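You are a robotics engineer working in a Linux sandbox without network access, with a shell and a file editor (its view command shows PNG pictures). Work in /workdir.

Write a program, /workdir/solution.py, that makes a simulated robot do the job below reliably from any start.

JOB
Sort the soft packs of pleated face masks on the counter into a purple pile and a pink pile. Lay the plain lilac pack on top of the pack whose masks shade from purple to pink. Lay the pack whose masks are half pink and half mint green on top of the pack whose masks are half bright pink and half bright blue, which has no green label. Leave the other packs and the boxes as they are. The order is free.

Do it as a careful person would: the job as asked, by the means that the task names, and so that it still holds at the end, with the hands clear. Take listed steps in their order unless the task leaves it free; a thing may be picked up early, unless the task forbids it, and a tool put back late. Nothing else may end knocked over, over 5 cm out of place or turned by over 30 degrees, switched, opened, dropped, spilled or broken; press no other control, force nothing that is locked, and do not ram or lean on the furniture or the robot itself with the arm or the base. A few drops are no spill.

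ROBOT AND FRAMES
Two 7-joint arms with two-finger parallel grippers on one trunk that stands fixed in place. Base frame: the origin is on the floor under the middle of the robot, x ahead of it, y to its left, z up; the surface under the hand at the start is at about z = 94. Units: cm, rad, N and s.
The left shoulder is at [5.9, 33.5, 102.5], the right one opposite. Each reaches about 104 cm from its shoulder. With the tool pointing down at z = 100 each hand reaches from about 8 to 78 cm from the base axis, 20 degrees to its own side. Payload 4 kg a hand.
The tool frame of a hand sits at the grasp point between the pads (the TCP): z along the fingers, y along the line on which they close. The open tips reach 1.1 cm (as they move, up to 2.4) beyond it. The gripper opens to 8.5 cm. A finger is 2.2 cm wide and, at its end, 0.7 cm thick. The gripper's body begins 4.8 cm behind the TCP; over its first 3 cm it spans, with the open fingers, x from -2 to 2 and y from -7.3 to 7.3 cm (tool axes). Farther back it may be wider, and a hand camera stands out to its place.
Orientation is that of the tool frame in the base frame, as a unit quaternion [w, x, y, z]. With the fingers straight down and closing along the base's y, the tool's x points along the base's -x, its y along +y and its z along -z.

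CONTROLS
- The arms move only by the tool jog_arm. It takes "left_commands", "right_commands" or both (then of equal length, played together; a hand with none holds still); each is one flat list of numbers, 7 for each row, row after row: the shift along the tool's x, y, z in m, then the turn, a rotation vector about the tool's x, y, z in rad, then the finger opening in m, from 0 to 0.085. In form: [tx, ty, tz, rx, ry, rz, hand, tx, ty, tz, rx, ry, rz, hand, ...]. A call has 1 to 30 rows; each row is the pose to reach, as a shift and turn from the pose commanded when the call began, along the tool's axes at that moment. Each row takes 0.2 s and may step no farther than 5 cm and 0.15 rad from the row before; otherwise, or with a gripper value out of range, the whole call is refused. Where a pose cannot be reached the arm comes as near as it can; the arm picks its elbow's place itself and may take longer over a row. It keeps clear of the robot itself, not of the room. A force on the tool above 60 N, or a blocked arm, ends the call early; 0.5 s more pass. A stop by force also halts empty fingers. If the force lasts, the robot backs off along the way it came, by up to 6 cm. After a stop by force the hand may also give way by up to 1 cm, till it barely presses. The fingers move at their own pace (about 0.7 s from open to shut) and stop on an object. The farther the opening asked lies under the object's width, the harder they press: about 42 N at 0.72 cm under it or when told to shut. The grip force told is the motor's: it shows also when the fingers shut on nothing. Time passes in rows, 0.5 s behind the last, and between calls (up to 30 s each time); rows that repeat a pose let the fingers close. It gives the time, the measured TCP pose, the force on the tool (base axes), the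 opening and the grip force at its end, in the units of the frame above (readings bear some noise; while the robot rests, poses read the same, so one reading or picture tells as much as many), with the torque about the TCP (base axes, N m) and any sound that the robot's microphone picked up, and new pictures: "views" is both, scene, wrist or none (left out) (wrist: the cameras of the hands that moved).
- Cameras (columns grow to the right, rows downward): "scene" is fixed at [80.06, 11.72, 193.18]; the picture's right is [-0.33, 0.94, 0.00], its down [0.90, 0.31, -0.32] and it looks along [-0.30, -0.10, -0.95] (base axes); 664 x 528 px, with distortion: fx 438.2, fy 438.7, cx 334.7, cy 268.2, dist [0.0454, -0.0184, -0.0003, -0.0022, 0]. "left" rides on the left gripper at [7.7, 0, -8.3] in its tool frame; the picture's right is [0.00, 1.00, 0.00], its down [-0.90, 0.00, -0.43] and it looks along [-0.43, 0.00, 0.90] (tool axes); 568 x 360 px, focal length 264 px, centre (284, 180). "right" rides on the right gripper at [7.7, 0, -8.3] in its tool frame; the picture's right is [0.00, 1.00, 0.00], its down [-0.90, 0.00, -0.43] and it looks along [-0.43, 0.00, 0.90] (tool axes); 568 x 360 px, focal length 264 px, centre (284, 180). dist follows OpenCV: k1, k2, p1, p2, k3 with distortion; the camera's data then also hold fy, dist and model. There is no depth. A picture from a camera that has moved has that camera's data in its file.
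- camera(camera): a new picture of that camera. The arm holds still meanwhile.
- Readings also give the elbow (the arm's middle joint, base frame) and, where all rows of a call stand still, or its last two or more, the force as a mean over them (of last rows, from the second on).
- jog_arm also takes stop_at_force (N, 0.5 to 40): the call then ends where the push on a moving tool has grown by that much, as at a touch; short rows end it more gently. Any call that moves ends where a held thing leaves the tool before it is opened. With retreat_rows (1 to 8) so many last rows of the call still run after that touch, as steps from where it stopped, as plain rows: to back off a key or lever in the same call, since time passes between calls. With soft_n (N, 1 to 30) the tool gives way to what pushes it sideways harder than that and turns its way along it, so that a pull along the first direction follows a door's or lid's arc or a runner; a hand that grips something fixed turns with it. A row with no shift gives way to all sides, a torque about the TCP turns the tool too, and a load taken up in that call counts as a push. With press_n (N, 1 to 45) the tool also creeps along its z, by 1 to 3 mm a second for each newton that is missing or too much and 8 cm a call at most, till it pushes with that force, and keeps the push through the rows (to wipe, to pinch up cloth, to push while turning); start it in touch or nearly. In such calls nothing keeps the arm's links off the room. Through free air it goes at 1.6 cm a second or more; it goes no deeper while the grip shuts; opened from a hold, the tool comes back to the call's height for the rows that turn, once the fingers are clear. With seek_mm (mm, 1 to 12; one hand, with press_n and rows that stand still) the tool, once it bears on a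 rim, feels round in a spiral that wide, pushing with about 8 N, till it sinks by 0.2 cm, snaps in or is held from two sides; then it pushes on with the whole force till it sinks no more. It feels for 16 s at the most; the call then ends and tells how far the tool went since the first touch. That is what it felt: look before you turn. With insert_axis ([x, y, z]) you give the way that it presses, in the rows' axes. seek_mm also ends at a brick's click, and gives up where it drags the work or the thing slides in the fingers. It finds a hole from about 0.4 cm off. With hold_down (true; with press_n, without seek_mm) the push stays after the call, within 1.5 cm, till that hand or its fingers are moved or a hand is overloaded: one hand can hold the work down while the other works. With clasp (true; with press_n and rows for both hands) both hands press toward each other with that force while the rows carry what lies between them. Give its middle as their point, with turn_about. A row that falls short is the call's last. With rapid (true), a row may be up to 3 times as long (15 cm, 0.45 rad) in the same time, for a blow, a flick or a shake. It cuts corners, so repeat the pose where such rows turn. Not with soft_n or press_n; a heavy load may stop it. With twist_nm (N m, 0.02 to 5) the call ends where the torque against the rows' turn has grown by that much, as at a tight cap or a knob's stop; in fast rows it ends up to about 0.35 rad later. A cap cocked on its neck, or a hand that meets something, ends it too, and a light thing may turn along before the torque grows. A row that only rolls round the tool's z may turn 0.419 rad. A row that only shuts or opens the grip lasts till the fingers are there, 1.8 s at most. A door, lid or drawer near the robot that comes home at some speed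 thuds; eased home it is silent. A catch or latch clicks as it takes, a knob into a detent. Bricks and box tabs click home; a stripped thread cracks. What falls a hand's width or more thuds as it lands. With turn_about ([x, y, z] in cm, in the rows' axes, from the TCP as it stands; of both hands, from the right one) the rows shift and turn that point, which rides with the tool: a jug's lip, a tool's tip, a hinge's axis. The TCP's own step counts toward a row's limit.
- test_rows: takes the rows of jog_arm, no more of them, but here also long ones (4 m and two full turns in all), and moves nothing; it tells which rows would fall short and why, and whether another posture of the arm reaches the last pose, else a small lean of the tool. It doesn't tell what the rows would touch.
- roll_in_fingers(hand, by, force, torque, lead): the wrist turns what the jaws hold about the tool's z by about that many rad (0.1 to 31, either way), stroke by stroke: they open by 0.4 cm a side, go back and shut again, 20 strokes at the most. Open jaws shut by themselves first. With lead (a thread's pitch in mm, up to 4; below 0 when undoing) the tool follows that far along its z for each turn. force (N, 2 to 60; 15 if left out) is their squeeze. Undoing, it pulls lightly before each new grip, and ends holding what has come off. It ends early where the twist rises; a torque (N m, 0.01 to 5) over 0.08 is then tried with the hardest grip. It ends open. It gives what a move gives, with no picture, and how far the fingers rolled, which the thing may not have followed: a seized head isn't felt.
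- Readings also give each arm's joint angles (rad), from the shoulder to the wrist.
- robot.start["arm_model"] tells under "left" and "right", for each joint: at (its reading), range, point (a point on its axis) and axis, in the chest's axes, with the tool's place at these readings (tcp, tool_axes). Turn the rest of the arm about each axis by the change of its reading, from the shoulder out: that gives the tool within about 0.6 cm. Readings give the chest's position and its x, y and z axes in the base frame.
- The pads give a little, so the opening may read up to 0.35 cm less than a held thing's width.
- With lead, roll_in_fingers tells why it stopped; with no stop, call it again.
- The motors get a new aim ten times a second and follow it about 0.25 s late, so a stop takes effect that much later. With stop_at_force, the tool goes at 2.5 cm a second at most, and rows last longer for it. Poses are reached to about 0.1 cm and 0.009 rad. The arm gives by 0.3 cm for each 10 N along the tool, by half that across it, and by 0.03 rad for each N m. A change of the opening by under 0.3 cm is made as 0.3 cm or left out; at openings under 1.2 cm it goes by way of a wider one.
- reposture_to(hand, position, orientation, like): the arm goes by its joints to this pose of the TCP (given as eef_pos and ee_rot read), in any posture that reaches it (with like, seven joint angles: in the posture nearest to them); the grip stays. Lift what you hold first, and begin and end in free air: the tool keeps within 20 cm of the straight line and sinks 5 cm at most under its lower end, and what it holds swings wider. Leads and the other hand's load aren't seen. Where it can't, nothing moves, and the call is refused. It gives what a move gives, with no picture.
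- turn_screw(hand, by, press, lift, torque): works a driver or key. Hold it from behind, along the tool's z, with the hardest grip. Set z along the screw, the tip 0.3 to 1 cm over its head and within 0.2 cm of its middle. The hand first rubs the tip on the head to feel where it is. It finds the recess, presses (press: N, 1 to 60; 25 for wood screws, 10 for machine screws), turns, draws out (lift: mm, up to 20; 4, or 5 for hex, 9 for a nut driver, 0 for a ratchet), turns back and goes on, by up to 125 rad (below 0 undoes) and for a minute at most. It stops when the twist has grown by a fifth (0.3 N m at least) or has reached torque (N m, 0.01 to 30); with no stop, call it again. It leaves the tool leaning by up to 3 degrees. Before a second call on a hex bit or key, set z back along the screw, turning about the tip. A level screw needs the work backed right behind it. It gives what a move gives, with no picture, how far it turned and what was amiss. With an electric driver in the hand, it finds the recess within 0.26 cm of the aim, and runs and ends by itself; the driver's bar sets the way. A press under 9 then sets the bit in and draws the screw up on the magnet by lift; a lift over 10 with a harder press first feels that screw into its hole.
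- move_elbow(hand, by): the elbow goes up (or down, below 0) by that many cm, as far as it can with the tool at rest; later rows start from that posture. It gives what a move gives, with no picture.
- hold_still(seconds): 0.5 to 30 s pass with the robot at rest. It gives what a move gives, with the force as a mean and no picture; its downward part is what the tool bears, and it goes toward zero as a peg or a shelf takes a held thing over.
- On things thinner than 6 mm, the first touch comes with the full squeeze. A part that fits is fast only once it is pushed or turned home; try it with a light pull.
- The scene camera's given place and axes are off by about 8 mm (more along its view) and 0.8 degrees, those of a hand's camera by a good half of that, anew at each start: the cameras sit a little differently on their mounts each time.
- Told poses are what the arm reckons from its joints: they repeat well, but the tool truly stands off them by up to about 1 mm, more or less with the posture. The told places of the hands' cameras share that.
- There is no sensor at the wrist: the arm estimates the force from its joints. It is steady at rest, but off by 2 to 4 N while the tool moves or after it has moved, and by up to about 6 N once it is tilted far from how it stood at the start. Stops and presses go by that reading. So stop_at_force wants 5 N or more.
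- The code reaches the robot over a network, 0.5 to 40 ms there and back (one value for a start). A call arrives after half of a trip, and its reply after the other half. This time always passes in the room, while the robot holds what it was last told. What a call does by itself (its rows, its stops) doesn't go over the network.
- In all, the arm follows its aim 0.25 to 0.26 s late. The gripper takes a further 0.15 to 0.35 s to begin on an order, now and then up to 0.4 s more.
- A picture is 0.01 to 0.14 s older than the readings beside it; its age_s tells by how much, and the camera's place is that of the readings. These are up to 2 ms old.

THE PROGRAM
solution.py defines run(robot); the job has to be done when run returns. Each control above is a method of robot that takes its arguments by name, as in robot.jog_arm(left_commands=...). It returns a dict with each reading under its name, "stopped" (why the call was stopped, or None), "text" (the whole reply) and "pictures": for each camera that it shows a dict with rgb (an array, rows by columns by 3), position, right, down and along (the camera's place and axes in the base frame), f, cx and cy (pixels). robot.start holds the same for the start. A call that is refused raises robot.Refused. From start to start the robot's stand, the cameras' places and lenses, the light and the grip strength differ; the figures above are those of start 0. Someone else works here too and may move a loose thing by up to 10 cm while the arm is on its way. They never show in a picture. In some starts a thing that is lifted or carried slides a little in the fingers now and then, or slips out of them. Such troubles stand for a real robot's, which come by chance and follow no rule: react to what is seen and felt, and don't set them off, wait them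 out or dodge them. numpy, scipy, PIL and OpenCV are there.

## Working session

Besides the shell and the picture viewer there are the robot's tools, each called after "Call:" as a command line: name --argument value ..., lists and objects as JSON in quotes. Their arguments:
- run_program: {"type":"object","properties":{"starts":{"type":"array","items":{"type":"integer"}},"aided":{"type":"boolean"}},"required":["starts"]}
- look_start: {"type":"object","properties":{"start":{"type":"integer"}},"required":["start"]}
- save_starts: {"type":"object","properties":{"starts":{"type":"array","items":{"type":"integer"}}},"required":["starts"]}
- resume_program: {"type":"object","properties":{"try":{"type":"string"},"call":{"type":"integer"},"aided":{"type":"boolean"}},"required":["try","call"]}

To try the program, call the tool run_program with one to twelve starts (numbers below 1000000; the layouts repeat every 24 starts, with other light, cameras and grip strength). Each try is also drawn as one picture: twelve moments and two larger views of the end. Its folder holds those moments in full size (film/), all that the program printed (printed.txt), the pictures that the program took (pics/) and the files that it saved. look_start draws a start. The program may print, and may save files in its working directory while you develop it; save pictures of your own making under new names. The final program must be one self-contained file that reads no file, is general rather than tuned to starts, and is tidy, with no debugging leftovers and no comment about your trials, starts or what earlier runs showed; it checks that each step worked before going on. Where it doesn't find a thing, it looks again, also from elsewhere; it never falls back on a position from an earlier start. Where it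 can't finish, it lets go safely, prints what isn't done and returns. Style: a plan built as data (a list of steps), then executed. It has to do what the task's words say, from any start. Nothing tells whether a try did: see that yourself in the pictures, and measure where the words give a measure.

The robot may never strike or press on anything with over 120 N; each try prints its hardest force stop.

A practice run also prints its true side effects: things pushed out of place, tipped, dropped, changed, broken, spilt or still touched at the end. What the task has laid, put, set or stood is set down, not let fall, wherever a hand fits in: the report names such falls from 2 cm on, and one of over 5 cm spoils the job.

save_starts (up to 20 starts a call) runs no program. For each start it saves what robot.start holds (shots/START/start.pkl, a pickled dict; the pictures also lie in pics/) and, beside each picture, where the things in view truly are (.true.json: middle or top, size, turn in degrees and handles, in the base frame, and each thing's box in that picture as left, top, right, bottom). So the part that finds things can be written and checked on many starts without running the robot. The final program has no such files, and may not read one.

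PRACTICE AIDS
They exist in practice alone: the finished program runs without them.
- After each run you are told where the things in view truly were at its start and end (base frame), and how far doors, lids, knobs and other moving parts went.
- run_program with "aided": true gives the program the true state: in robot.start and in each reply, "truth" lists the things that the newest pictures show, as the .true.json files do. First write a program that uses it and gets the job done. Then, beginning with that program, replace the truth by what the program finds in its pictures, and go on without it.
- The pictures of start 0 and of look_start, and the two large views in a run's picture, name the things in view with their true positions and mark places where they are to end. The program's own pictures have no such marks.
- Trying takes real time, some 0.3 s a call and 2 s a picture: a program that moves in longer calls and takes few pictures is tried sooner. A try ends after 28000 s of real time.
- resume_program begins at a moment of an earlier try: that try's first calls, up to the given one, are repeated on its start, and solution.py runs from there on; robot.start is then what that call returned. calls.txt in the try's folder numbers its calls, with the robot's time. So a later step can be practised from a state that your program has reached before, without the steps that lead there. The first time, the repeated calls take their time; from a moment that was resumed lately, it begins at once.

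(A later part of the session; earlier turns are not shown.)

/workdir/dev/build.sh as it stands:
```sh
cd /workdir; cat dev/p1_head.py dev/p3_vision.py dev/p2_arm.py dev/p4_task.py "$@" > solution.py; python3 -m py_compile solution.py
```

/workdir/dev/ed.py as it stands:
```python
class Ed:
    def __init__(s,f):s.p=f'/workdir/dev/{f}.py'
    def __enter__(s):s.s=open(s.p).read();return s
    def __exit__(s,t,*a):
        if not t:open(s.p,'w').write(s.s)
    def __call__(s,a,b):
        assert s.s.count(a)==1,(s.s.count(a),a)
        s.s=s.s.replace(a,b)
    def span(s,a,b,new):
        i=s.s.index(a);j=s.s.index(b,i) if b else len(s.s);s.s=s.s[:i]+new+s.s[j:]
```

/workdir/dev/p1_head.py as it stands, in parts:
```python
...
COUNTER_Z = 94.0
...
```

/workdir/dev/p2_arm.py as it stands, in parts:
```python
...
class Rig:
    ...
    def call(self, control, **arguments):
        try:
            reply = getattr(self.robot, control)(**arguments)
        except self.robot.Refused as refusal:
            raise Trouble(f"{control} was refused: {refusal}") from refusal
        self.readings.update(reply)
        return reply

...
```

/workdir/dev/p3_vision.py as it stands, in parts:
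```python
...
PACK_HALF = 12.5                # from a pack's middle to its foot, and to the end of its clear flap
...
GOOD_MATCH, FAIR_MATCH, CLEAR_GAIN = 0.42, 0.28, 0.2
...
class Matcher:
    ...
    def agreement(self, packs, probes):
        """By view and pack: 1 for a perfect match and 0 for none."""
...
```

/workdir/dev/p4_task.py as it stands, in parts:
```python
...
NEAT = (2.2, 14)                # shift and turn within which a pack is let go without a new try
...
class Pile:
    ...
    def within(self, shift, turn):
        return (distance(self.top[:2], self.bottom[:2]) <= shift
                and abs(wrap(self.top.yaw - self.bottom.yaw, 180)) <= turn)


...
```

```bash
cd /workdir/dev; python3 - <<'E'
from ed import Ed
with Ed('p3_vision') as R:
    R("    return pack if agreement.max() > GOOD_MATCH and pack.z < COUNTER_Z + 12 else None","    return pack if agreement.max() > GOOD_MATCH and -2 < pack.z - COUNTER_Z < 12 else None")
with Ed('p2_arm') as R:
    R("""        except self.robot.Refused as refusal:
""","""        except self.robot.Refused as refusal:
            if control == "jog_arm":    # it may have been broken off midway: read the pose anew
                self.call("hold_still", seconds=0.5)
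""")
with Ed('p4_task') as R:
    R("""{"left": ((38, 45, 142), (38, 15, 95)), "right": ((38, -45, 142), (38, -15, 95))}""","""{"left": ((32, 36, 138), (38, 12, 95)), "right": ((32, -36, 138), (38, -12, 95))}""")
    R("uphill = np.clip(5 * self.bottom.lean, -1, 1)","uphill = 3 * self.bottom.lean")
E
python3 ly.py 058_start57 051 052 | cut -c1-220; grep "lift jog\|carry jog\|lay jog" ../runs/058_start57/trace.txt | cut -c1-200; cat gf.py; python3 gf.py 059 | cut -c1-200
```

```text
058_start57 l [ 50.   0. 180.  22.] | d 3.2 p 4 | lay d 1.6 p 16 e 1.0 3.1 14 | lay d 1.2 p -5 e -0.8 -0.8 -26
051_start54 l [ 42   0 180] | d 2.9 p 3 | lay d 2.9 p 7 e 0.9 3.2 4 | END 1.4 3.2 3
051_start58 l [ 42   0 180] | d 2.0 p 1 | lay d 1.5 p 3 e -0.0 0.8 -3 | END 0.4 0.8 -4
051_start61 l [ 42   0 180][ 50   0 180][ 50   0 180][ 50   0 180][65  0] | d 1.8 p 43 | lay d 3.7 p -24 e 0.2 0.6 -5 | END 0.5 1.0 -7
051_start62 l [ 42   0 180] | d 2.8 p -2 | lay d 2.4 p -15 e -0.9 -3.3 -19 | lay d 2.8 p -28 e -2.2 0.3 -11 | END 4.3 5.5 -12 | lay d 3.0 p -22 e -2.6 1.2 -5 | END -2.5 0.5 -5
051_start63 l [50  0  0] | d 3.7 p 1 | lay d 3.6 p -3 e -0.8 1.1 -1 | END -0.8 0.8 -2
051_start64 l [ 50   0 180][ 50   0 180] | d 3.5 p -1 | lay d 3.4 p 0 e -0.4 0.7 -3 | END 0.2 0.5 -3
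051_start65 l [ 50   0 180][ 50   0 180][ 50   0 180][ 42   0 180] | d 2.9 p 7 | lay d 2.8 p 7 e 0.8 2.3 6 | END 1.3 2.2 5
051_start66 l [ 42   0 180] | d 3.0 p -1 | lay d 2.9 p 1 e -0.7 0.4 -3 | END -0.2 0.4 -3
052_start61 l [ 50   0 180] | d 1.9 p -4 | lay d 1.5 p -1 e 0.8 -0.7 -7 | END 1.2 -1.0 -8
052_start64 l [ 50   0 180] | d 3.6 p -0 | lay d 3.2 p -3 e -0.1 -0.5 -8 | END 0.6 -0.8 -8
052_start65 l [ 50   0 180] | d 3.2 p -2 | lay d 3.0 p -3 e -0.2 -0.4 -7 | END 0.4 -0.6 -8
052_start68 l [ 50   0 180] | d 3.7 p 0 | lay d 3.2 p 0 e -0.6 -0.1 -4 | END -0.1 -0.3 -4
052_start69 l [ 50   0 180] | d 3.6 p -0 | lay d 3.6 p -0 e -0.8 0.4 -5 | END -0.2 0.2 -6
052_start70 l [ 42   0 180] | d 2.9 p 2 | lay d 2.6 p 3 e -0.7 0.7 -1 | END -0.0 0.7 -0
058_start57 r [42.  0.  0. 22.] | d 2.4 p -3 | lay d 1.8 p -5 e 1.4 0.4 5 | END 1.9 0.5 5
051_start54 r [35  0  0] | d 2.9 p 12 | lay d 2.6 p 13 e 0.2 -2.2 -15 | END 0.2 -2.2 -15
051_start58 r [35  0  0] | d 3.6 p 11 | lay d 3.5 p 22 e -1.8 -4.3 -23 | lay d 3.4 p 22 e 0.3 -0.1 -1 | END 0.0 -0.3 1
051_start61 r [35  0  0] | d 2.8 p -1 | lay d 2.7 p 2 e 0.4 -0.9 -2 | END 0.2 -0.9 -1
051_start62 r [35  0  0] | d 3.2 p -3 | lay d 3.0 p -7 e -0.2 1.2 8 | END -0.4 1.2 9
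051_start63 r [35  0  0] | d 3.5 p -1 | lay d 3.2 p -2 e -0.2 0.4 3 | END 0.1 0.8 1
051_start64 r [50  0  0] | d 2.7 p -3 | lay d 2.4 p -7 e 0.5 0.7 8 | END 0.2 0.9 7
051_start65 r [35  0  0] | d 3.2 p 5 | lay d 3.4 p 9 e -0.8 -1.4 -7 | END -0.2 -1.3 -7
051_start66 r [35  0  0] | d 3.7 p 3 | lay d 2.8 p 10 e -0.2 -3.0 -9 | lay d 2.8 p 5 e -0.3 1.0 6 | END -0.0 0.9 8
052_start61 r [42  0  0] | d 3.0 p 0 | lay d 2.8 p -2 e 0.1 0.3 3 | END 0.2 0.3 5
052_start64 r [50  0  0] | d 3.1 p 7 | lay d 2.2 p -3 e 0.7 -0.1 2 | END 0.8 0.1 0
052_start65 r [35  0  0] | d 2.7 p 1 | lay d 2.6 p 4 e -0.3 -0.6 -4 | END -0.3 -0.8 -3
052_start68 r [50  0  0] | d 3.4 p -5 | lay d 3.4 p -3 e -0.7 0.6 4 | END -0.4 1.2 2
052_start69 r [42  0  0] | d 2.8 p -4 | lay d 2.7 p 0 e 0.6 -0.3 1 | END 1.0 -0.4 2
052_start70 r [35  0  0] | d 3.3 p 5 | lay d 3.0 p 6 e -0.2 -1.7 -4 | END 0.3 -1.7 -3
18 lift jog_ 35.7 left [ 42.   17.  127.2] op 0.19 F [-2.5, -1.5, -1.9] 
20 carry jog_ 40.2 left [ 64.4 -11.6 120.7] op 0.19 F [-3.2, -0.8, 0.2] 
24 lay jog_ 47.0 left [ 64.2  -2.4 107.5] op 0.15 F [-1.4, -1.0, 1.7] 
25 lay jog_ 49.1 left [ 62.6   1.  100. ] op 0.15 F [-2.4, -0.9, 0.4] 
30 lay jog_ 55.0 left [ 71.3 -18.7 120.6] op 0.15 F [-2.5, -2.5, 0.2] 
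31 lay jog_ 61.5 left [ 64.2   1.4 103.5] op 0.19 F [-2.1, -1.0, 1.1] 
32 lay jog_ 62.9 left [64.1  2.8 99.9] op 0.15 F [-2.0, -0.5, 1.0] 
37 lay jog_ 68.8 left [ 66.8 -18.5 120.4] op 0.15 F [-2.4, -1.7, 1.4] 
38 lay jog_ 75.3 left [ 64.1   1.2 107.5] op 0.19 F [-2.0, -1.0, 0.0] 
39 lay jog_ 77.5 left [ 62.5   3.9 100.8] op 0.61 F [-0.7, -0.9, 0.0] stopped in row 7 (left hand): the held thing left the tool; the commanded pose is now the measured one stopped in row 7 (left hand
60 lift jog_ 109.1 right [ 41.4 -10.6 126.8] op 0.15 F [0.1, -3.2, -2.4] 
62 carry jog_ 114.0 right [ 76.2  25.4 123.2] op 0.15 F [-0.1, -5.1, -1.3] 
66 lay jog_ 120.8 right [ 65.7  15.2 107.3] op 0.15 F [0.4, -4.7, -0.9] 
67 lay jog_ 123.1 right [61.9 14.6 98.2] op 0.15 F [0.4, -3.7, 0.0] 
"""grip force against depth and pivot"""
import sys;sys.path.insert(0,'/workdir/dev')
from lg import *
import glob,os
runs=[os.path.basename(r) for a in sys.argv[1:] for r in sorted(glob.glob('/workdir/runs/'+a+'*'))]
for h,n in(('left','lilac'),('right','pink and g')):
  R=[]
  for run in runs:
    L=load(run);o=[];F=None
    for i,l in enumerate(L[:-1]):
        if l['control']!='jog_arm' or i==0 or l[h+'_opening']>1 or np.abs(np.array(l[h+'_eef_pos'])-L[i-1][h+'_eef_pos']).max()<.1:continue
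        p=np.array(l[h+'_eef_pos']);A=Rotation.from_quat(np.roll(l[h+'_ee_rot'],-1)).as_matrix();tip=p+2.4*A[:,2];t=T(l,n)
        if 'corners' not in t or l['step']=='carry' or (l['step']=='lay' and not L[i+1]['cam']):continue
        k=ends(t,tip);f=k[2:].mean(0);e=k[2]-k[3]
        if l['step']=='lift':F=l[h+'_grasp_force']
        o.append('| F %.1f op %.2f d %.1f p %.0f'%(l[h+'_grasp_force'],l[h+'_opening'],(tip-f)@A[:,2],np.degrees(np.arctan((e@A[:,2])/(e@A[:,0]))))+(' s %.1f'%((tip-f)@A[:,0]) if not o else ''))
    if F is not None:R.append((F,run[:3]+run[9:],h[0],*o[:3]))
  for r in sorted(R):print(*r[1:])
05979 l | F 0.5 op 0.28 d 2.6 p -1 s 0.0 | F 0.9 op 0.31 d 2.8 p -2 | F 0.9 op 0.28 d 2.5 p 0
05976 l | F 0.5 op 0.32 d 3.0 p -1 s 0.0 | F 1.1 op 0.36 d 3.2 p 1 | F 0.1 op 0.32 d 2.9 p -2
05978 l | F 0.8 op 0.27 d 2.7 p 0 s 0.0 | F 1.1 op 0.35 d 2.9 p -0 | F 0.0 op 0.31 d 2.6 p 5
05975 l | F 1.4 op 0.48 d 2.8 p -0 s 0.0 | F 1.3 op 0.38 d 3.0 p -3 | F 0.7 op 0.35 d 2.8 p 2
05974 l | F 1.7 op 0.24 d 2.9 p 0 s -0.0 | F 2.0 op 0.24 d 3.0 p 2 | F 1.8 op 0.24 d 2.8 p 10
05955 l | F 6.2 op 0.20 d 2.9 p -0 s -0.0 | F 6.2 op 0.16 d 2.8 p -6 | F 5.2 op 0.16 d 2.7 p -6
05957 l | F 6.7 op 0.19 d 3.0 p -1 s -0.4 | F 6.8 op 0.15 d 3.2 p 5 | F 6.3 op 0.15 d 2.9 p 13
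05977 l | F 7.8 op 0.15 d 2.9 p 1 s -0.3 | F 8.4 op 0.21 d 3.0 p 9 | F 8.2 op 0.15 d 3.0 p 9
05955 r | F 0.7 op 0.44 d 2.4 p 1 s -0.1 | F 1.4 op 0.52 d 2.2 p 0 | F 0.4 op 0.40 d 2.1 p 2
05977 r | F 2.3 op 0.48 d 2.8 p 0 s 0.0 | F 1.6 op 0.45 d 3.0 p 3 | F 0.9 op 0.39 d 2.7 p 3
05975 r | F 1.5 op 0.48 d 3.0 p -1 s 0.5 | F 1.7 op 0.45 d 3.3 p 1 | F 0.9 op 0.38 d 2.9 p -1
05974 r | F 2.4 op 0.35 d 2.8 p 2 s 0.2 | F 2.1 op 0.32 d 2.9 p 8 | F 1.6 op 0.27 d 2.6 p 7
05957 r | F 2.6 op 0.30 d 2.6 p 1 s -0.1 | F 2.6 op 0.30 d 2.5 p -9 | F 2.7 op 0.30 d 2.6 p 3
05979 r | F 2.4 op 0.37 d 2.7 p 1 s 0.0 | F 2.7 op 0.40 d 2.3 p -1 | F 1.5 op 0.31 d 2.3 p 0
05976 r | F 8.5 op 0.16 d 2.8 p 2 s -0.1 | F 7.9 op 0.16 d 3.0 p -2 | F 8.5 op 0.16 d 2.9 p 8
05978 r | F 35.8 op 0.12 d 3.0 p -2 s -0.0 | F 35.6 op 0.12 d 3.4 p -15 | F 36.1 op 0.12 d 2.4 p 8
```

```bash
cd /workdir/dev; python3 - <<'E'
from ed import Ed
with Ed('p4_task') as R:
    R("""NEAT = (2.2, 14)                # shift and turn within which a pack is let go without a new try
PILED = (5.0, 35)               # shift and turn within which two packs make a pile
""","""PILED = 5.0                     # packs whose middles are this near make a pile
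# For each try at laying a pack: the shift and the turn within which it is left as it lies.
NEAT_ENOUGH = [(2.2, 14), (3.2, 22), (np.inf, 90)]
""")
    R("def within(self, shift, turn):","def within(self, shift, turn=90):")
    R("pile.within(PACK_HALF, 90)","pile.within(PACK_HALF)")
    R("pile.within(*PILED)","pile.within(PILED)")
    R("    for tries_left in (2, 1, 0):\n","    for shift, turn in NEAT_ENOUGH:\n")
    R("if pile.within(*NEAT) or not pile.within(8, 40) or not tries_left:","if pile.within(shift, turn) or not pile.within(8, 40):")
E
cd /workdir; sh dev/build.sh dev/dbg.py
```

```text
(no output)
```

Call:
run_program --starts '[1000,2001,3002,4003,51234,60875,77776,98765,123458,345679,567892,999997]' --aided true

```text
start 1000: the program ran to its end; ended at 116 s after 66 calls; force stops 0; side effects: none; picture: runs/060_start1000/film.png
truly, at the start (base frame, cm): lilac mask pack middle [40.0, 22.0, 101.3], turned -90.0 degrees; purple and pink mask pack middle [71.6, -4.8, 96.2], turned 23.0 degrees; pink and green mask pack middle [40.1, -6.0, 100.5], turned -90.0 degrees; pink and blue mask pack middle [78.2, 21.3, 96.0], turned 101.0 degrees; soap box middle [38.5, 22.0, 99.1], turned -90.0 degrees; soap box middle [45.5, 22.0, 99.1], turned -90.0 degrees; soap box middle [38.5, 22.0, 95.7], turned -90.0 degrees; soap box middle [45.5, 22.0, 95.7], turned -90.0 degrees; pink sweets box middle [38.5, -6.0, 96.7], turned 0.0 degrees; berry chew bar middle [38.0, -6.0, 95.2], turned -1.0 degrees; berry chew bar middle [40.5, -6.0, 95.2], turned 0.0 degrees; berry chew bar middle [43.0, -6.0, 95.2], turned 1.0 degrees; kitchen scale tare button middle [45.9, 42.5, 95.9], slid to -0.0 (shut 0.0, open 0.2); kitchen scale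 middle [54.5, 48.0, 94.9], turned -90.0 degrees; green-label mask pack middle [74.4, 32.8, 95.2], turned 95.0 degrees; green-label mask pack middle [72.0, 2.9, 95.5], turned 6.0 degrees
truly, at the end (base frame, cm): lilac mask pack middle [71.7, -5.4, 97.3]; purple and pink mask pack middle [71.3, -4.9, 96.1], turned 24.0 degrees; pink and green mask pack middle [77.4, 21.9, 96.9]; pink and blue mask pack middle [78.0, 21.6, 96.0], turned 100.0 degrees; kitchen scale tare button middle [45.9, 42.5, 95.9], slid to -0.0 (shut 0.0, open 0.2); kitchen scale middle [54.5, 48.0, 94.9], turned -90.0 degrees; soap box middle [45.5, 22.0, 99.1], turned -90.0 degrees; soap box middle [38.5, 22.0, 99.1], turned -90.0 degrees; soap box middle [45.5, 22.0, 95.7], turned -90.0 degrees; soap box middle [38.5, 22.0, 95.7], turned -90.0 degrees
truly, parts that move: kitchen scale tare button slides from 0 (shut) to 2 (open) mm: -0 at the start, -0 to -0 on the way, -0 at the end
Done: the lilac pack on the purple and pink pack.
Done: the pink and green pack on the pink and blue pack.

start 2001: the program ran to its end; ended at 150 s after 82 calls; force stops 0; side effects: none; picture: runs/060_start2001/film.png
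truly, at the start (base frame, cm): lilac mask pack middle [35.0, 17.0, 101.3], turned -90.0 degrees; purple and pink mask pack middle [66.6, -9.8, 96.2], turned 23.0 degrees; pink and green mask pack middle [35.1, -11.0, 100.5], turned -90.0 degrees; pink and blue mask pack middle [73.2, 16.3, 96.0], turned 101.0 degrees; soap box middle [40.5, 17.0, 99.1], turned -90.0 degrees; soap box middle [40.5, 17.0, 95.7], turned -90.0 degrees; kitchen scale tare button middle [40.9, 37.5, 95.9], slid to -0.0 (shut 0.0, open 0.2); pink sweets box middle [33.5, -11.0, 96.7], turned 0.0 degrees; kitchen scale middle [49.5, 43.0, 94.9], turned -90.0 degrees; green-label mask pack middle [69.4, 27.8, 95.2], turned 95.0 degrees; green-label mask pack middle [67.0, -2.0, 95.5], turned 6.0 degrees; kids mask pack middle [78.2, -11.2, 96.4], turned 128.0 degrees
truly, at the end (base frame, cm): lilac mask pack middle [65.9, -10.1, 97.2]; purple and pink mask pack middle [66.3, -9.9, 96.1], turned 24.0 degrees; pink and green mask pack middle [75.2, 12.3, 97.1]; pink and blue mask pack middle [73.0, 16.7, 95.9], turned 100.0 degrees; kitchen scale tare button middle [40.9, 37.5, 95.9], slid to -0.0 (shut 0.0, open 0.2); kitchen scale middle [49.5, 43.0, 94.9], turned -90.0 degrees; soap box middle [40.5, 17.0, 99.1], turned -90.0 degrees; soap box middle [33.5, 17.0, 99.1], turned -90.0 degrees; soap box middle [40.5, 17.0, 95.7], turned -90.0 degrees; soap box middle [33.5, 17.0, 95.7], turned -90.0 degrees
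truly, parts that move: kitchen scale tare button slides from 0 (shut) to 2 (open) mm: -0 at the start, -0 to -0 on the way, -0 at the end
Done: the lilac pack on the purple and pink pack.
Done: the pink and green pack on the pink and blue pack.

start 3002: the program ran to its end; ended at 131 s after 67 calls; force stops 0; side effects: none; picture: runs/060_start3002/film.png
truly, at the start (base frame, cm): lilac mask pack middle [45.0, 17.0, 101.3], turned -90.0 degrees; purple and pink mask pack middle [76.6, -9.8, 96.2], turned 23.0 degrees; pink and green mask pack middle [45.1, -11.0, 100.5], turned -90.0 degrees; pink and blue mask pack middle [83.2, 16.3, 96.0], turned 101.0 degrees; pink sweets box middle [43.5, -11.0, 96.7], turned 0.0 degrees; berry chew bar middle [43.0, -11.0, 95.2], turned -1.0 degrees; berry chew bar middle [45.5, -11.0, 95.2], turned 0.0 degrees; berry chew bar middle [48.0, -11.0, 95.2], turned 1.0 degrees; soap box middle [43.5, 17.0, 99.1], turned -90.0 degrees; soap box middle [43.5, 17.0, 95.7], turned -90.0 degrees; soap box middle [50.5, 17.0, 99.1], turned -90.0 degrees; soap box middle [50.5, 17.0, 95.7], turned -90.0 degrees; kitchen scale tare button middle [50.9, 37.5, 95.9], slid to -0.0 (shut 0.0, open 0.2); green-label mask pack middle [77.0, -2.0, 95.5], turned 6.0 degrees; kitchen scale middle [59.5, 43.0, 94.9], turned -90.0 degrees
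truly, at the end (base frame, cm): lilac mask pack middle [76.0, -9.2, 97.3]; purple and pink mask pack middle [76.3, -9.9, 96.1], turned 24.0 degrees; pink and green mask pack middle [82.7, 16.6, 96.9]; pink and blue mask pack middle [83.0, 16.6, 96.0], turned 100.0 degrees; kitchen scale tare button middle [50.9, 37.5, 95.9], slid to -0.0 (shut 0.0, open 0.2); kitchen scale middle [59.5, 43.0, 94.9], turned -90.0 degrees; soap box middle [43.5, 17.0, 99.1], turned -90.0 degrees; soap box middle [50.5, 17.0, 99.1], turned -90.0 degrees; soap box middle [43.5, 17.0, 95.7], turned -90.0 degrees; soap box middle [50.5, 17.0, 95.7], turned -90.0 degrees; pink sweets box middle [43.5, -11.0, 96.7], turned 0.0 degrees
truly, parts that move: kitchen scale tare button slides from 0 (shut) to 2 (open) mm: -0 at the start, -0 to -0 on the way, -0 at the end
Done: the lilac pack on the purple and pink pack.
Done: the pink and green pack on the pink and blue pack.

start 4003: the program ran to its end; ended at 117 s after 66 calls; force stops 0; side effects: none; picture: runs/060_start4003/film.png
truly, at the start (base frame, cm): lilac mask pack middle [40.0, 17.0, 101.3], turned -90.0 degrees; purple and pink mask pack middle [71.6, -9.8, 96.2], turned 23.0 degrees; pink and green mask pack middle [40.1, -11.0, 100.5], turned -90.0 degrees; pink and blue mask pack middle [78.2, 16.3, 96.0], turned 101.0 degrees; soap box middle [45.5, 17.0, 99.1], turned -90.0 degrees; soap box middle [38.5, 17.0, 99.1], turned -90.0 degrees; soap box middle [45.5, 17.0, 95.7], turned -90.0 degrees; soap box middle [38.5, 17.0, 95.7], turned -90.0 degrees; pink sweets box middle [38.5, -11.0, 96.7], turned 0.0 degrees; kitchen scale tare button middle [45.9, 37.5, 95.9], slid to -0.0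 (shut 0.0, open 0.2); berry chew bar middle [40.5, -11.0, 95.2], turned 0.0 degrees; berry chew bar middle [43.0, -11.0, 95.2], turned 1.0 degrees; kitchen scale middle [54.5, 43.0, 94.9], turned -90.0 degrees; green-label mask pack middle [74.4, 27.8, 95.2], turned 95.0 degrees; green-label mask pack middle [72.0, -2.1, 95.5], turned 6.0 degrees
truly, at the end (base frame, cm): lilac mask pack middle [70.6, -10.7, 97.1]; purple and pink mask pack middle [71.4, -9.9, 96.1], turned 24.0 degrees; pink and green mask pack middle [78.5, 17.9, 96.9]; pink and blue mask pack middle [78.1, 16.5, 95.9], turned 99.0 degrees; kitchen scale tare button middle [45.9, 37.5, 95.9], slid to -0.0 (shut 0.0, open 0.2); kitchen scale middle [54.5, 43.0, 94.9], turned -90.0 degrees; soap box middle [45.5, 17.0, 99.1], turned -90.0 degrees; soap box middle [38.5, 17.0, 99.1], turned -90.0 degrees; soap box middle [45.5, 17.0, 95.7], turned -90.0 degrees; soap box middle [38.5, 17.0, 95.7], turned -90.0 degrees; pink sweets box middle [38.5, -11.0, 96.7], turned 0.0 degrees
truly, parts that move: kitchen scale tare button slides from 0 (shut) to 2 (open) mm: -0 at the start, -0 to -0 on the way, -0 at the end
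Done: the lilac pack on the purple and pink pack.
Done: the pink and green pack on the pink and blue pack.

start 51234: the program ran to its end; ended at 136 s after 72 calls; force stops 0; side effects: none; picture: runs/060_start51234/film.png
truly, at the start (base frame, cm): lilac mask pack middle [45.0, 17.0, 101.3], turned -90.0 degrees; purple and pink mask pack middle [76.6, -9.8, 96.2], turned 23.0 degrees; pink and green mask pack middle [45.1, -11.0, 100.5], turned -90.0 degrees; pink and blue mask pack middle [83.2, 16.3, 96.0], turned 101.0 degrees; soap box middle [43.5, 17.0, 99.1], turned -90.0 degrees; soap box middle [43.5, 17.0, 95.7], turned -90.0 degrees; soap box middle [50.5, 17.0, 99.1], turned -90.0 degrees; pink sweets box middle [43.5, -11.0, 96.7], turned 0.0 degrees; berry chew bar middle [45.5, -11.0, 95.2], turned 0.0 degrees; soap box middle [50.5, 17.0, 95.7], turned -90.0 degrees; berry chew bar middle [48.0, -11.0, 95.2], turned 1.0 degrees; kitchen scale tare button middle [50.9, 37.5, 95.9], slid to -0.0 (shut 0.0, open 0.2); kitchen scale middle [59.5, 43.0, 94.9], turned -90.0 degrees
truly, at the end (base frame, cm): lilac mask pack middle [76.4, -10.5, 97.3]; purple and pink mask pack middle [76.3, -9.9, 96.1], turned 24.0 degrees; pink and green mask pack middle [82.9, 16.4, 97.0]; pink and blue mask pack middle [83.0, 16.7, 95.9], turned 100.0 degrees; kitchen scale tare button middle [50.9, 37.5, 95.9], slid to -0.0 (shut 0.0, open 0.2); kitchen scale middle [59.5, 43.0, 94.9], turned -90.0 degrees; soap box middle [43.5, 17.0, 99.1], turned -90.0 degrees; soap box middle [50.5, 17.0, 99.1], turned -90.0 degrees; soap box middle [43.5, 17.0, 95.7], turned -90.0 degrees; soap box middle [50.5, 17.0, 95.7], turned -90.0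 degrees; pink sweets box middle [43.5, -11.0, 96.7], turned 0.0 degrees
truly, parts that move: kitchen scale tare button slides from 0 (shut) to 2 (open) mm: -0 at the start, -0 to -0 on the way, -0 at the end
Done: the lilac pack on the purple and pink pack.
Done: the pink and green pack on the pink and blue pack.

start 60875: the program ran to its end; ended at 141 s after 73 calls; force stops 0; side effects: none; picture: runs/060_start60875/film.png
truly, at the start (base frame, cm): lilac mask pack middle [40.0, 17.0, 101.3], turned -90.0 degrees; purple and pink mask pack middle [71.6, -9.8, 96.2], turned 23.0 degrees; pink and green mask pack middle [40.1, -11.0, 100.5], turned -90.0 degrees; pink and blue mask pack middle [78.2, 16.3, 96.0], turned 101.0 degrees; pink sweets box middle [38.5, -11.0, 96.7], turned 0.0 degrees; berry chew bar middle [40.5, -11.0, 95.2], turned 0.0 degrees; berry chew bar middle [43.0, -11.0, 95.2], turned 1.0 degrees; soap box middle [38.5, 17.0, 99.1], turned -90.0 degrees; soap box middle [45.5, 17.0, 99.1], turned -90.0 degrees; soap box middle [38.5, 17.0, 95.7], turned -90.0 degrees; soap box middle [45.5, 17.0, 95.7], turned -90.0 degrees; kitchen scale tare button middle [45.9, 37.5, 95.9], slid to -0.0 (shut 0.0, open 0.2); kitchen scale middle [54.5, 43.0, 94.9], turned -90.0 degrees; green-label mask pack middle [72.0, -2.1, 95.5], turned 6.0 degrees
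truly, at the end (base frame, cm): lilac mask pack middle [72.3, -10.0, 96.8]; purple and pink mask pack middle [71.4, -9.8, 95.9]; pink and green mask pack middle [77.7, 18.3, 96.8]; pink and blue mask pack middle [78.2, 16.5, 95.9], turned 100.0 degrees; kitchen scale tare button middle [45.9, 37.5, 95.9], slid to -0.0 (shut 0.0, open 0.2); kitchen scale middle [54.5, 43.0, 94.9], turned -90.0 degrees; soap box middle [45.5, 17.0, 99.1], turned -90.0 degrees; soap box middle [38.5, 17.0, 99.1], turned -90.0 degrees; soap box middle [45.5, 17.0, 95.7], turned -90.0 degrees; soap box middle [38.5, 17.0, 95.7], turned -90.0 degrees; pink sweets box middle [38.5, -11.0, 96.7], turned 0.0 degrees
truly, parts that move: kitchen scale tare button slides from 0 (shut) to 2 (open) mm: -0 at the start, -0 to -0 on the way, -0 at the end
!! 67 134.3 ['right hand out of reach, approached as far as the arm can: row 12 (row 12: joint 4 at its end (1 is at the shoulder); short by 0.8']
Done: the lilac pack on the purple and pink pack.
Done: the pink and green pack on the pink and blue pack.

start 77776: the program ran to its end; ended at 127 s after 67 calls; force stops 0; side effects: none; picture: runs/060_start77776/film.png
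truly, at the start (base frame, cm): lilac mask pack middle [40.0, 22.0, 101.3], turned -90.0 degrees; purple and pink mask pack middle [71.6, -4.8, 96.2], turned 23.0 degrees; pink and green mask pack middle [40.1, -6.0, 100.5], turned -90.0 degrees; pink and blue mask pack middle [78.2, 21.3, 96.0], turned 101.0 degrees; soap box middle [38.5, 22.0, 99.1], turned -90.0 degrees; soap box middle [45.5, 22.0, 99.1], turned -90.0 degrees; soap box middle [38.5, 22.0, 95.7], turned -90.0 degrees; soap box middle [45.5, 22.0, 95.7], turned -90.0 degrees; pink sweets box middle [38.5, -6.0, 96.7], turned 0.0 degrees; berry chew bar middle [38.0, -6.0, 95.2], turned -1.0 degrees; berry chew bar middle [40.5, -6.0, 95.2], turned 0.0 degrees; berry chew bar middle [43.0, -6.0, 95.2], turned 1.0 degrees; kitchen scale tare button middle [45.9, 42.5, 95.9], slid to -0.0 (shut 0.0, open 0.2); kitchen scale middle [54.5, 48.0, 94.9], turned -90.0 degrees; green-label mask pack middle [72.0, 2.9, 95.5], turned 6.0 degrees; green-label mask pack middle [74.4, 32.8, 95.2], turned 95.0 degrees
truly, at the end (base frame, cm): lilac mask pack middle [71.0, -5.9, 96.6]; purple and pink mask pack middle [71.5, -4.8, 96.0]; pink and green mask pack middle [78.2, 21.2, 97.0]; pink and blue mask pack middle [78.1, 21.5, 95.9], turned 100.0 degrees; kitchen scale tare button middle [45.9, 42.5, 95.9], slid to -0.0 (shut 0.0, open 0.2); kitchen scale middle [54.5, 48.0, 94.9], turned -90.0 degrees; soap box middle [45.5, 22.0, 99.1], turned -90.0 degrees; soap box middle [38.5, 22.0, 99.1], turned -90.0 degrees; soap box middle [45.5, 22.0, 95.7], turned -90.0 degrees; soap box middle [38.5, 22.0, 95.7], turned -90.0 degrees
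truly, parts that move: kitchen scale tare button slides from 0 (shut) to 2 (open) mm: -0 at the start, -0 to -0 on the way, -0 at the end
Done: the lilac pack on the purple and pink pack.
Done: the pink and green pack on the pink and blue pack.

start 98765: the program ran to its end; ended at 120 s after 67 calls; force stops 0; side effects: none; picture: runs/060_start98765/film.png
truly, at the start (base frame, cm): lilac mask pack middle [35.0, 17.0, 101.3], turned -90.0 degrees; purple and pink mask pack middle [66.6, -9.8, 96.2], turned 23.0 degrees; pink and green mask pack middle [35.1, -11.0, 100.5], turned -90.0 degrees; pink and blue mask pack middle [73.2, 16.3, 96.0], turned 101.0 degrees; soap box middle [40.5, 17.0, 99.1], turned -90.0 degrees; soap box middle [33.5, 17.0, 99.1], turned -90.0 degrees; soap box middle [40.5, 17.0, 95.7], turned -90.0 degrees; soap box middle [33.5, 17.0, 95.7], turned -90.0 degrees; pink sweets box middle [33.5, -11.0, 96.7], turned 0.0 degrees; kitchen scale tare button middle [40.9, 37.5, 95.9], slid to -0.0 (shut 0.0, open 0.2); kitchen scale middle [49.5, 43.0, 94.9], turned -90.0 degrees; green-label mask pack middle [69.4, 27.8, 95.2], turned 95.0 degrees; green-label mask pack middle [67.0, -2.1, 95.5], turned 6.0 degrees
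truly, at the end (base frame, cm): lilac mask pack middle [66.6, -10.1, 97.3]; purple and pink mask pack middle [66.3, -10.0, 96.1], turned 24.0 degrees; pink and green mask pack middle [73.6, 15.7, 97.1]; pink and blue mask pack middle [72.6, 16.7, 95.9], turned 101.0 degrees; kitchen scale tare button middle [40.9, 37.5, 95.9], slid to -0.0 (shut 0.0, open 0.2); kitchen scale middle [49.5, 43.0, 94.9], turned -90.0 degrees; soap box middle [40.5, 17.0, 99.1], turned -90.0 degrees; soap box middle [33.5, 17.0, 99.1], turned -90.0 degrees; soap box middle [40.5, 17.0, 95.7], turned -90.0 degrees; soap box middle [33.5, 17.0, 95.7], turned -90.0 degrees
truly, parts that move: kitchen scale tare button slides from 0 (shut) to 2 (open) mm: -0 at the start, -0 to -0 on the way, -0 at the end
Done: the lilac pack on the purple and pink pack.
Done: the pink and green pack on the pink and blue pack.

start 123458: the program ran to its end; ended at 127 s after 66 calls; force stops 0; side effects: none; picture: runs/060_start123458/film.png
truly, at the start (base frame, cm): lilac mask pack middle [45.0, 17.0, 101.3], turned -90.0 degrees; purple and pink mask pack middle [76.6, -9.8, 96.2], turned 23.0 degrees; pink and green mask pack middle [45.1, -11.0, 100.5], turned -90.0 degrees; pink and blue mask pack middle [83.2, 16.3, 96.0], turned 101.0 degrees; pink sweets box middle [43.5, -11.0, 96.7], turned 0.0 degrees; berry chew bar middle [45.5, -11.0, 95.2], turned 0.0 degrees; berry chew bar middle [48.0, -11.0, 95.2], turned 1.0 degrees; soap box middle [43.5, 17.0, 99.1], turned -90.0 degrees; soap box middle [43.5, 17.0, 95.7], turned -90.0 degrees; soap box middle [50.5, 17.0, 99.1], turned -90.0 degrees; soap box middle [50.5, 17.0, 95.7], turned -90.0 degrees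; kitchen scale tare button middle [50.9, 37.5, 95.9], slid to -0.0 (shut 0.0, open 0.2); green-label mask pack middle [77.0, -2.1, 95.5], turned 6.0 degrees; kitchen scale middle [59.5, 43.0, 94.9], turned -90.0 degrees
truly, at the end (base frame, cm): lilac mask pack middle [75.7, -10.2, 97.1]; purple and pink mask pack middle [76.3, -9.9, 96.1], turned 24.0 degrees; pink and green mask pack middle [83.4, 14.2, 97.1]; pink and blue mask pack middle [83.0, 16.6, 96.0], turned 101.0 degrees; kitchen scale tare button middle [50.9, 37.5, 95.9], slid to -0.0 (shut 0.0, open 0.2); kitchen scale middle [59.5, 43.0, 94.9], turned -90.0 degrees; soap box middle [43.5, 17.0, 99.1], turned -90.0 degrees; soap box middle [50.5, 17.0, 99.1], turned -90.0 degrees; soap box middle [43.5, 17.0, 95.7], turned -90.0 degrees; soap box middle [50.5, 17.0, 95.7], turned -90.0 degrees; pink sweets box middle [43.5, -11.0, 96.7], turned 0.0 degrees
truly, parts that move: kitchen scale tare button slides from 0 (shut) to 2 (open) mm: -0 at the start, -0 to -0 on the way, -0 at the end
Done: the lilac pack on the purple and pink pack.
Done: the pink and green pack on the pink and blue pack.

start 345679: the program ran to its end; ended at 117 s after 65 calls; force stops 0; side effects: none; picture: runs/060_start345679/film.png
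truly, at the start (base frame, cm): lilac mask pack middle [40.0, 17.0, 101.3], turned -90.0 degrees; purple and pink mask pack middle [71.6, -9.8, 96.2], turned 23.0 degrees; pink and green mask pack middle [40.1, -11.0, 100.5], turned -90.0 degrees; pink and blue mask pack middle [78.2, 16.3, 96.0], turned 101.0 degrees; soap box middle [38.5, 17.0, 99.1], turned -90.0 degrees; soap box middle [45.5, 17.0, 99.1], turned -90.0 degrees; pink sweets box middle [38.5, -11.0, 96.7], turned 0.0 degrees; soap box middle [38.5, 17.0, 95.7], turned -90.0 degrees; soap box middle [45.5, 17.0, 95.7], turned -90.0 degrees; berry chew bar middle [40.5, -11.0, 95.2], turned 0.0 degrees; berry chew bar middle [43.0, -11.0, 95.2], turned 1.0 degrees; kitchen scale tare button middle [45.9, 37.5, 95.9], slid to -0.0 (shut 0.0, open 0.2); kitchen scale middle [54.5, 43.0, 94.9], turned -90.0 degrees; green-label mask pack middle [74.4, 27.8, 95.2], turned 95.0 degrees; green-label mask pack middle [72.0, -2.1, 95.5], turned 6.0 degrees
truly, at the end (base frame, cm): lilac mask pack middle [71.6, -10.4, 97.3]; purple and pink mask pack middle [71.3, -9.9, 96.1], turned 24.0 degrees; pink and green mask pack middle [79.3, 15.9, 97.1]; pink and blue mask pack middle [78.0, 16.6, 95.9], turned 100.0 degrees; kitchen scale tare button middle [45.9, 37.5, 95.9], slid to -0.0 (shut 0.0, open 0.2); kitchen scale middle [54.5, 43.0, 94.9], turned -90.0 degrees; soap box middle [45.5, 17.0, 99.1], turned -90.0 degrees; soap box middle [38.5, 17.0, 99.1], turned -90.0 degrees; soap box middle [45.5, 17.0, 95.7], turned -90.0 degrees; soap box middle [38.5, 17.0, 95.7], turned -90.0 degrees
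truly, parts that move: kitchen scale tare button slides from 0 (shut) to 2 (open) mm: -0 at the start, -0 to -0 on the way, -0 at the end
Done: the lilac pack on the purple and pink pack.
Done: the pink and green pack on the pink and blue pack.

start 567892: the program ran to its end; ended at 130 s after 66 calls; force stops 0; side effects: none; picture: runs/060_start567892/film.png
truly, at the start (base frame, cm): lilac mask pack middle [40.0, 22.0, 101.3], turned -90.0 degrees; purple and pink mask pack middle [71.6, -4.8, 96.2], turned 23.0 degrees; pink and green mask pack middle [40.1, -6.0, 100.5], turned -90.0 degrees; pink and blue mask pack middle [78.2, 21.3, 96.0], turned 101.0 degrees; pink sweets box middle [38.5, -6.0, 96.7], turned 0.0 degrees; berry chew bar middle [43.0, -6.0, 95.2], turned 1.0 degrees; berry chew bar middle [40.5, -6.0, 95.2], turned 0.0 degrees; soap box middle [45.5, 22.0, 99.1], turned -90.0 degrees; soap box middle [45.5, 22.0, 95.7], turned -90.0 degrees; kitchen scale tare button middle [45.9, 42.5, 95.9], slid to -0.0 (shut 0.0, open 0.2); green-label mask pack middle [72.0, 2.9, 95.5], turned 6.0 degrees; kitchen scale middle [54.5, 48.0, 94.9], turned -90.0 degrees; kids mask pack middle [83.2, -6.2, 96.4], turned 128.0 degrees
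truly, at the end (base frame, cm): lilac mask pack middle [71.3, -5.0, 96.7]; purple and pink mask pack middle [71.4, -4.8, 95.9]; pink and green mask pack middle [77.7, 20.3, 97.0]; pink and blue mask pack middle [78.1, 21.5, 96.0], turned 100.0 degrees; kitchen scale tare button middle [45.9, 42.5, 95.9], slid to -0.0 (shut 0.0, open 0.2); kitchen scale middle [54.5, 48.0, 94.9], turned -90.0 degrees; soap box middle [45.5, 22.0, 99.1], turned -90.0 degrees; soap box middle [38.5, 22.0, 99.1], turned -90.0 degrees; soap box middle [45.5, 22.0, 95.7], turned -90.0 degrees; soap box middle [38.5, 22.0, 95.7], turned -90.0 degrees
truly, parts that move: kitchen scale tare button slides from 0 (shut) to 2 (open) mm: -0 at the start, -0 to -0 on the way, -0 at the end
Done: the lilac pack on the purple and pink pack.
Done: the pink and green pack on the pink and blue pack.

start 999997: the program ran to its end; ended at 132 s after 67 calls; force stops 0; side effects: none; picture: runs/060_start999997/film.png
truly, at the start (base frame, cm): lilac mask pack middle [35.0, 17.0, 101.3], turned -90.0 degrees; purple and pink mask pack middle [66.6, -9.8, 96.2], turned 23.0 degrees; pink and green mask pack middle [35.1, -11.0, 100.5], turned -90.0 degrees; pink and blue mask pack middle [73.2, 16.3, 96.0], turned 101.0 degrees; berry chew bar middle [38.0, -11.0, 95.2], turned 1.0 degrees; berry chew bar middle [35.5, -11.0, 95.2], turned 0.0 degrees; pink sweets box middle [33.5, -11.0, 96.7], turned 0.0 degrees; soap box middle [40.5, 17.0, 99.1], turned -90.0 degrees; soap box middle [33.5, 17.0, 95.7], turned -90.0 degrees; soap box middle [40.5, 17.0, 95.7], turned -90.0 degrees; green-label mask pack middle [67.0, -2.0, 95.5], turned 6.0 degrees; kitchen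 scale tare button middle [40.9, 37.5, 95.9], slid to -0.0 (shut 0.0, open 0.2); kitchen scale middle [49.5, 43.0, 94.9], turned -90.0 degrees; kids mask pack middle [78.2, -11.2, 96.4], turned 128.0 degrees; white mask pack middle [80.8, 1.5, 95.3], turned -167.0 degrees
truly, at the end (base frame, cm): lilac mask pack middle [68.0, -9.3, 97.6]; purple and pink mask pack middle [66.3, -9.9, 96.1], turned 24.0 degrees; pink and green mask pack middle [73.3, 16.1, 97.0]; pink and blue mask pack middle [73.0, 16.6, 95.9], turned 100.0 degrees; kitchen scale tare button middle [40.9, 37.5, 95.9], slid to -0.0 (shut 0.0, open 0.2); kitchen scale middle [49.5, 43.0, 94.9], turned -90.0 degrees; soap box middle [40.5, 17.0, 99.1], turned -90.0 degrees; soap box middle [33.5, 17.0, 99.1], turned -90.0 degrees; soap box middle [40.5, 17.0, 95.7], turned -90.0 degrees; soap box middle [33.5, 17.0, 95.7], turned -90.0 degrees
truly, parts that move: kitchen scale tare button slides from 0 (shut) to 2 (open) mm: -0 at the start, -0 to -0 on the way, -0 at the end
Done: the lilac pack on the purple and pink pack.
Done: the pink and green pack on the pink and blue pack.
```

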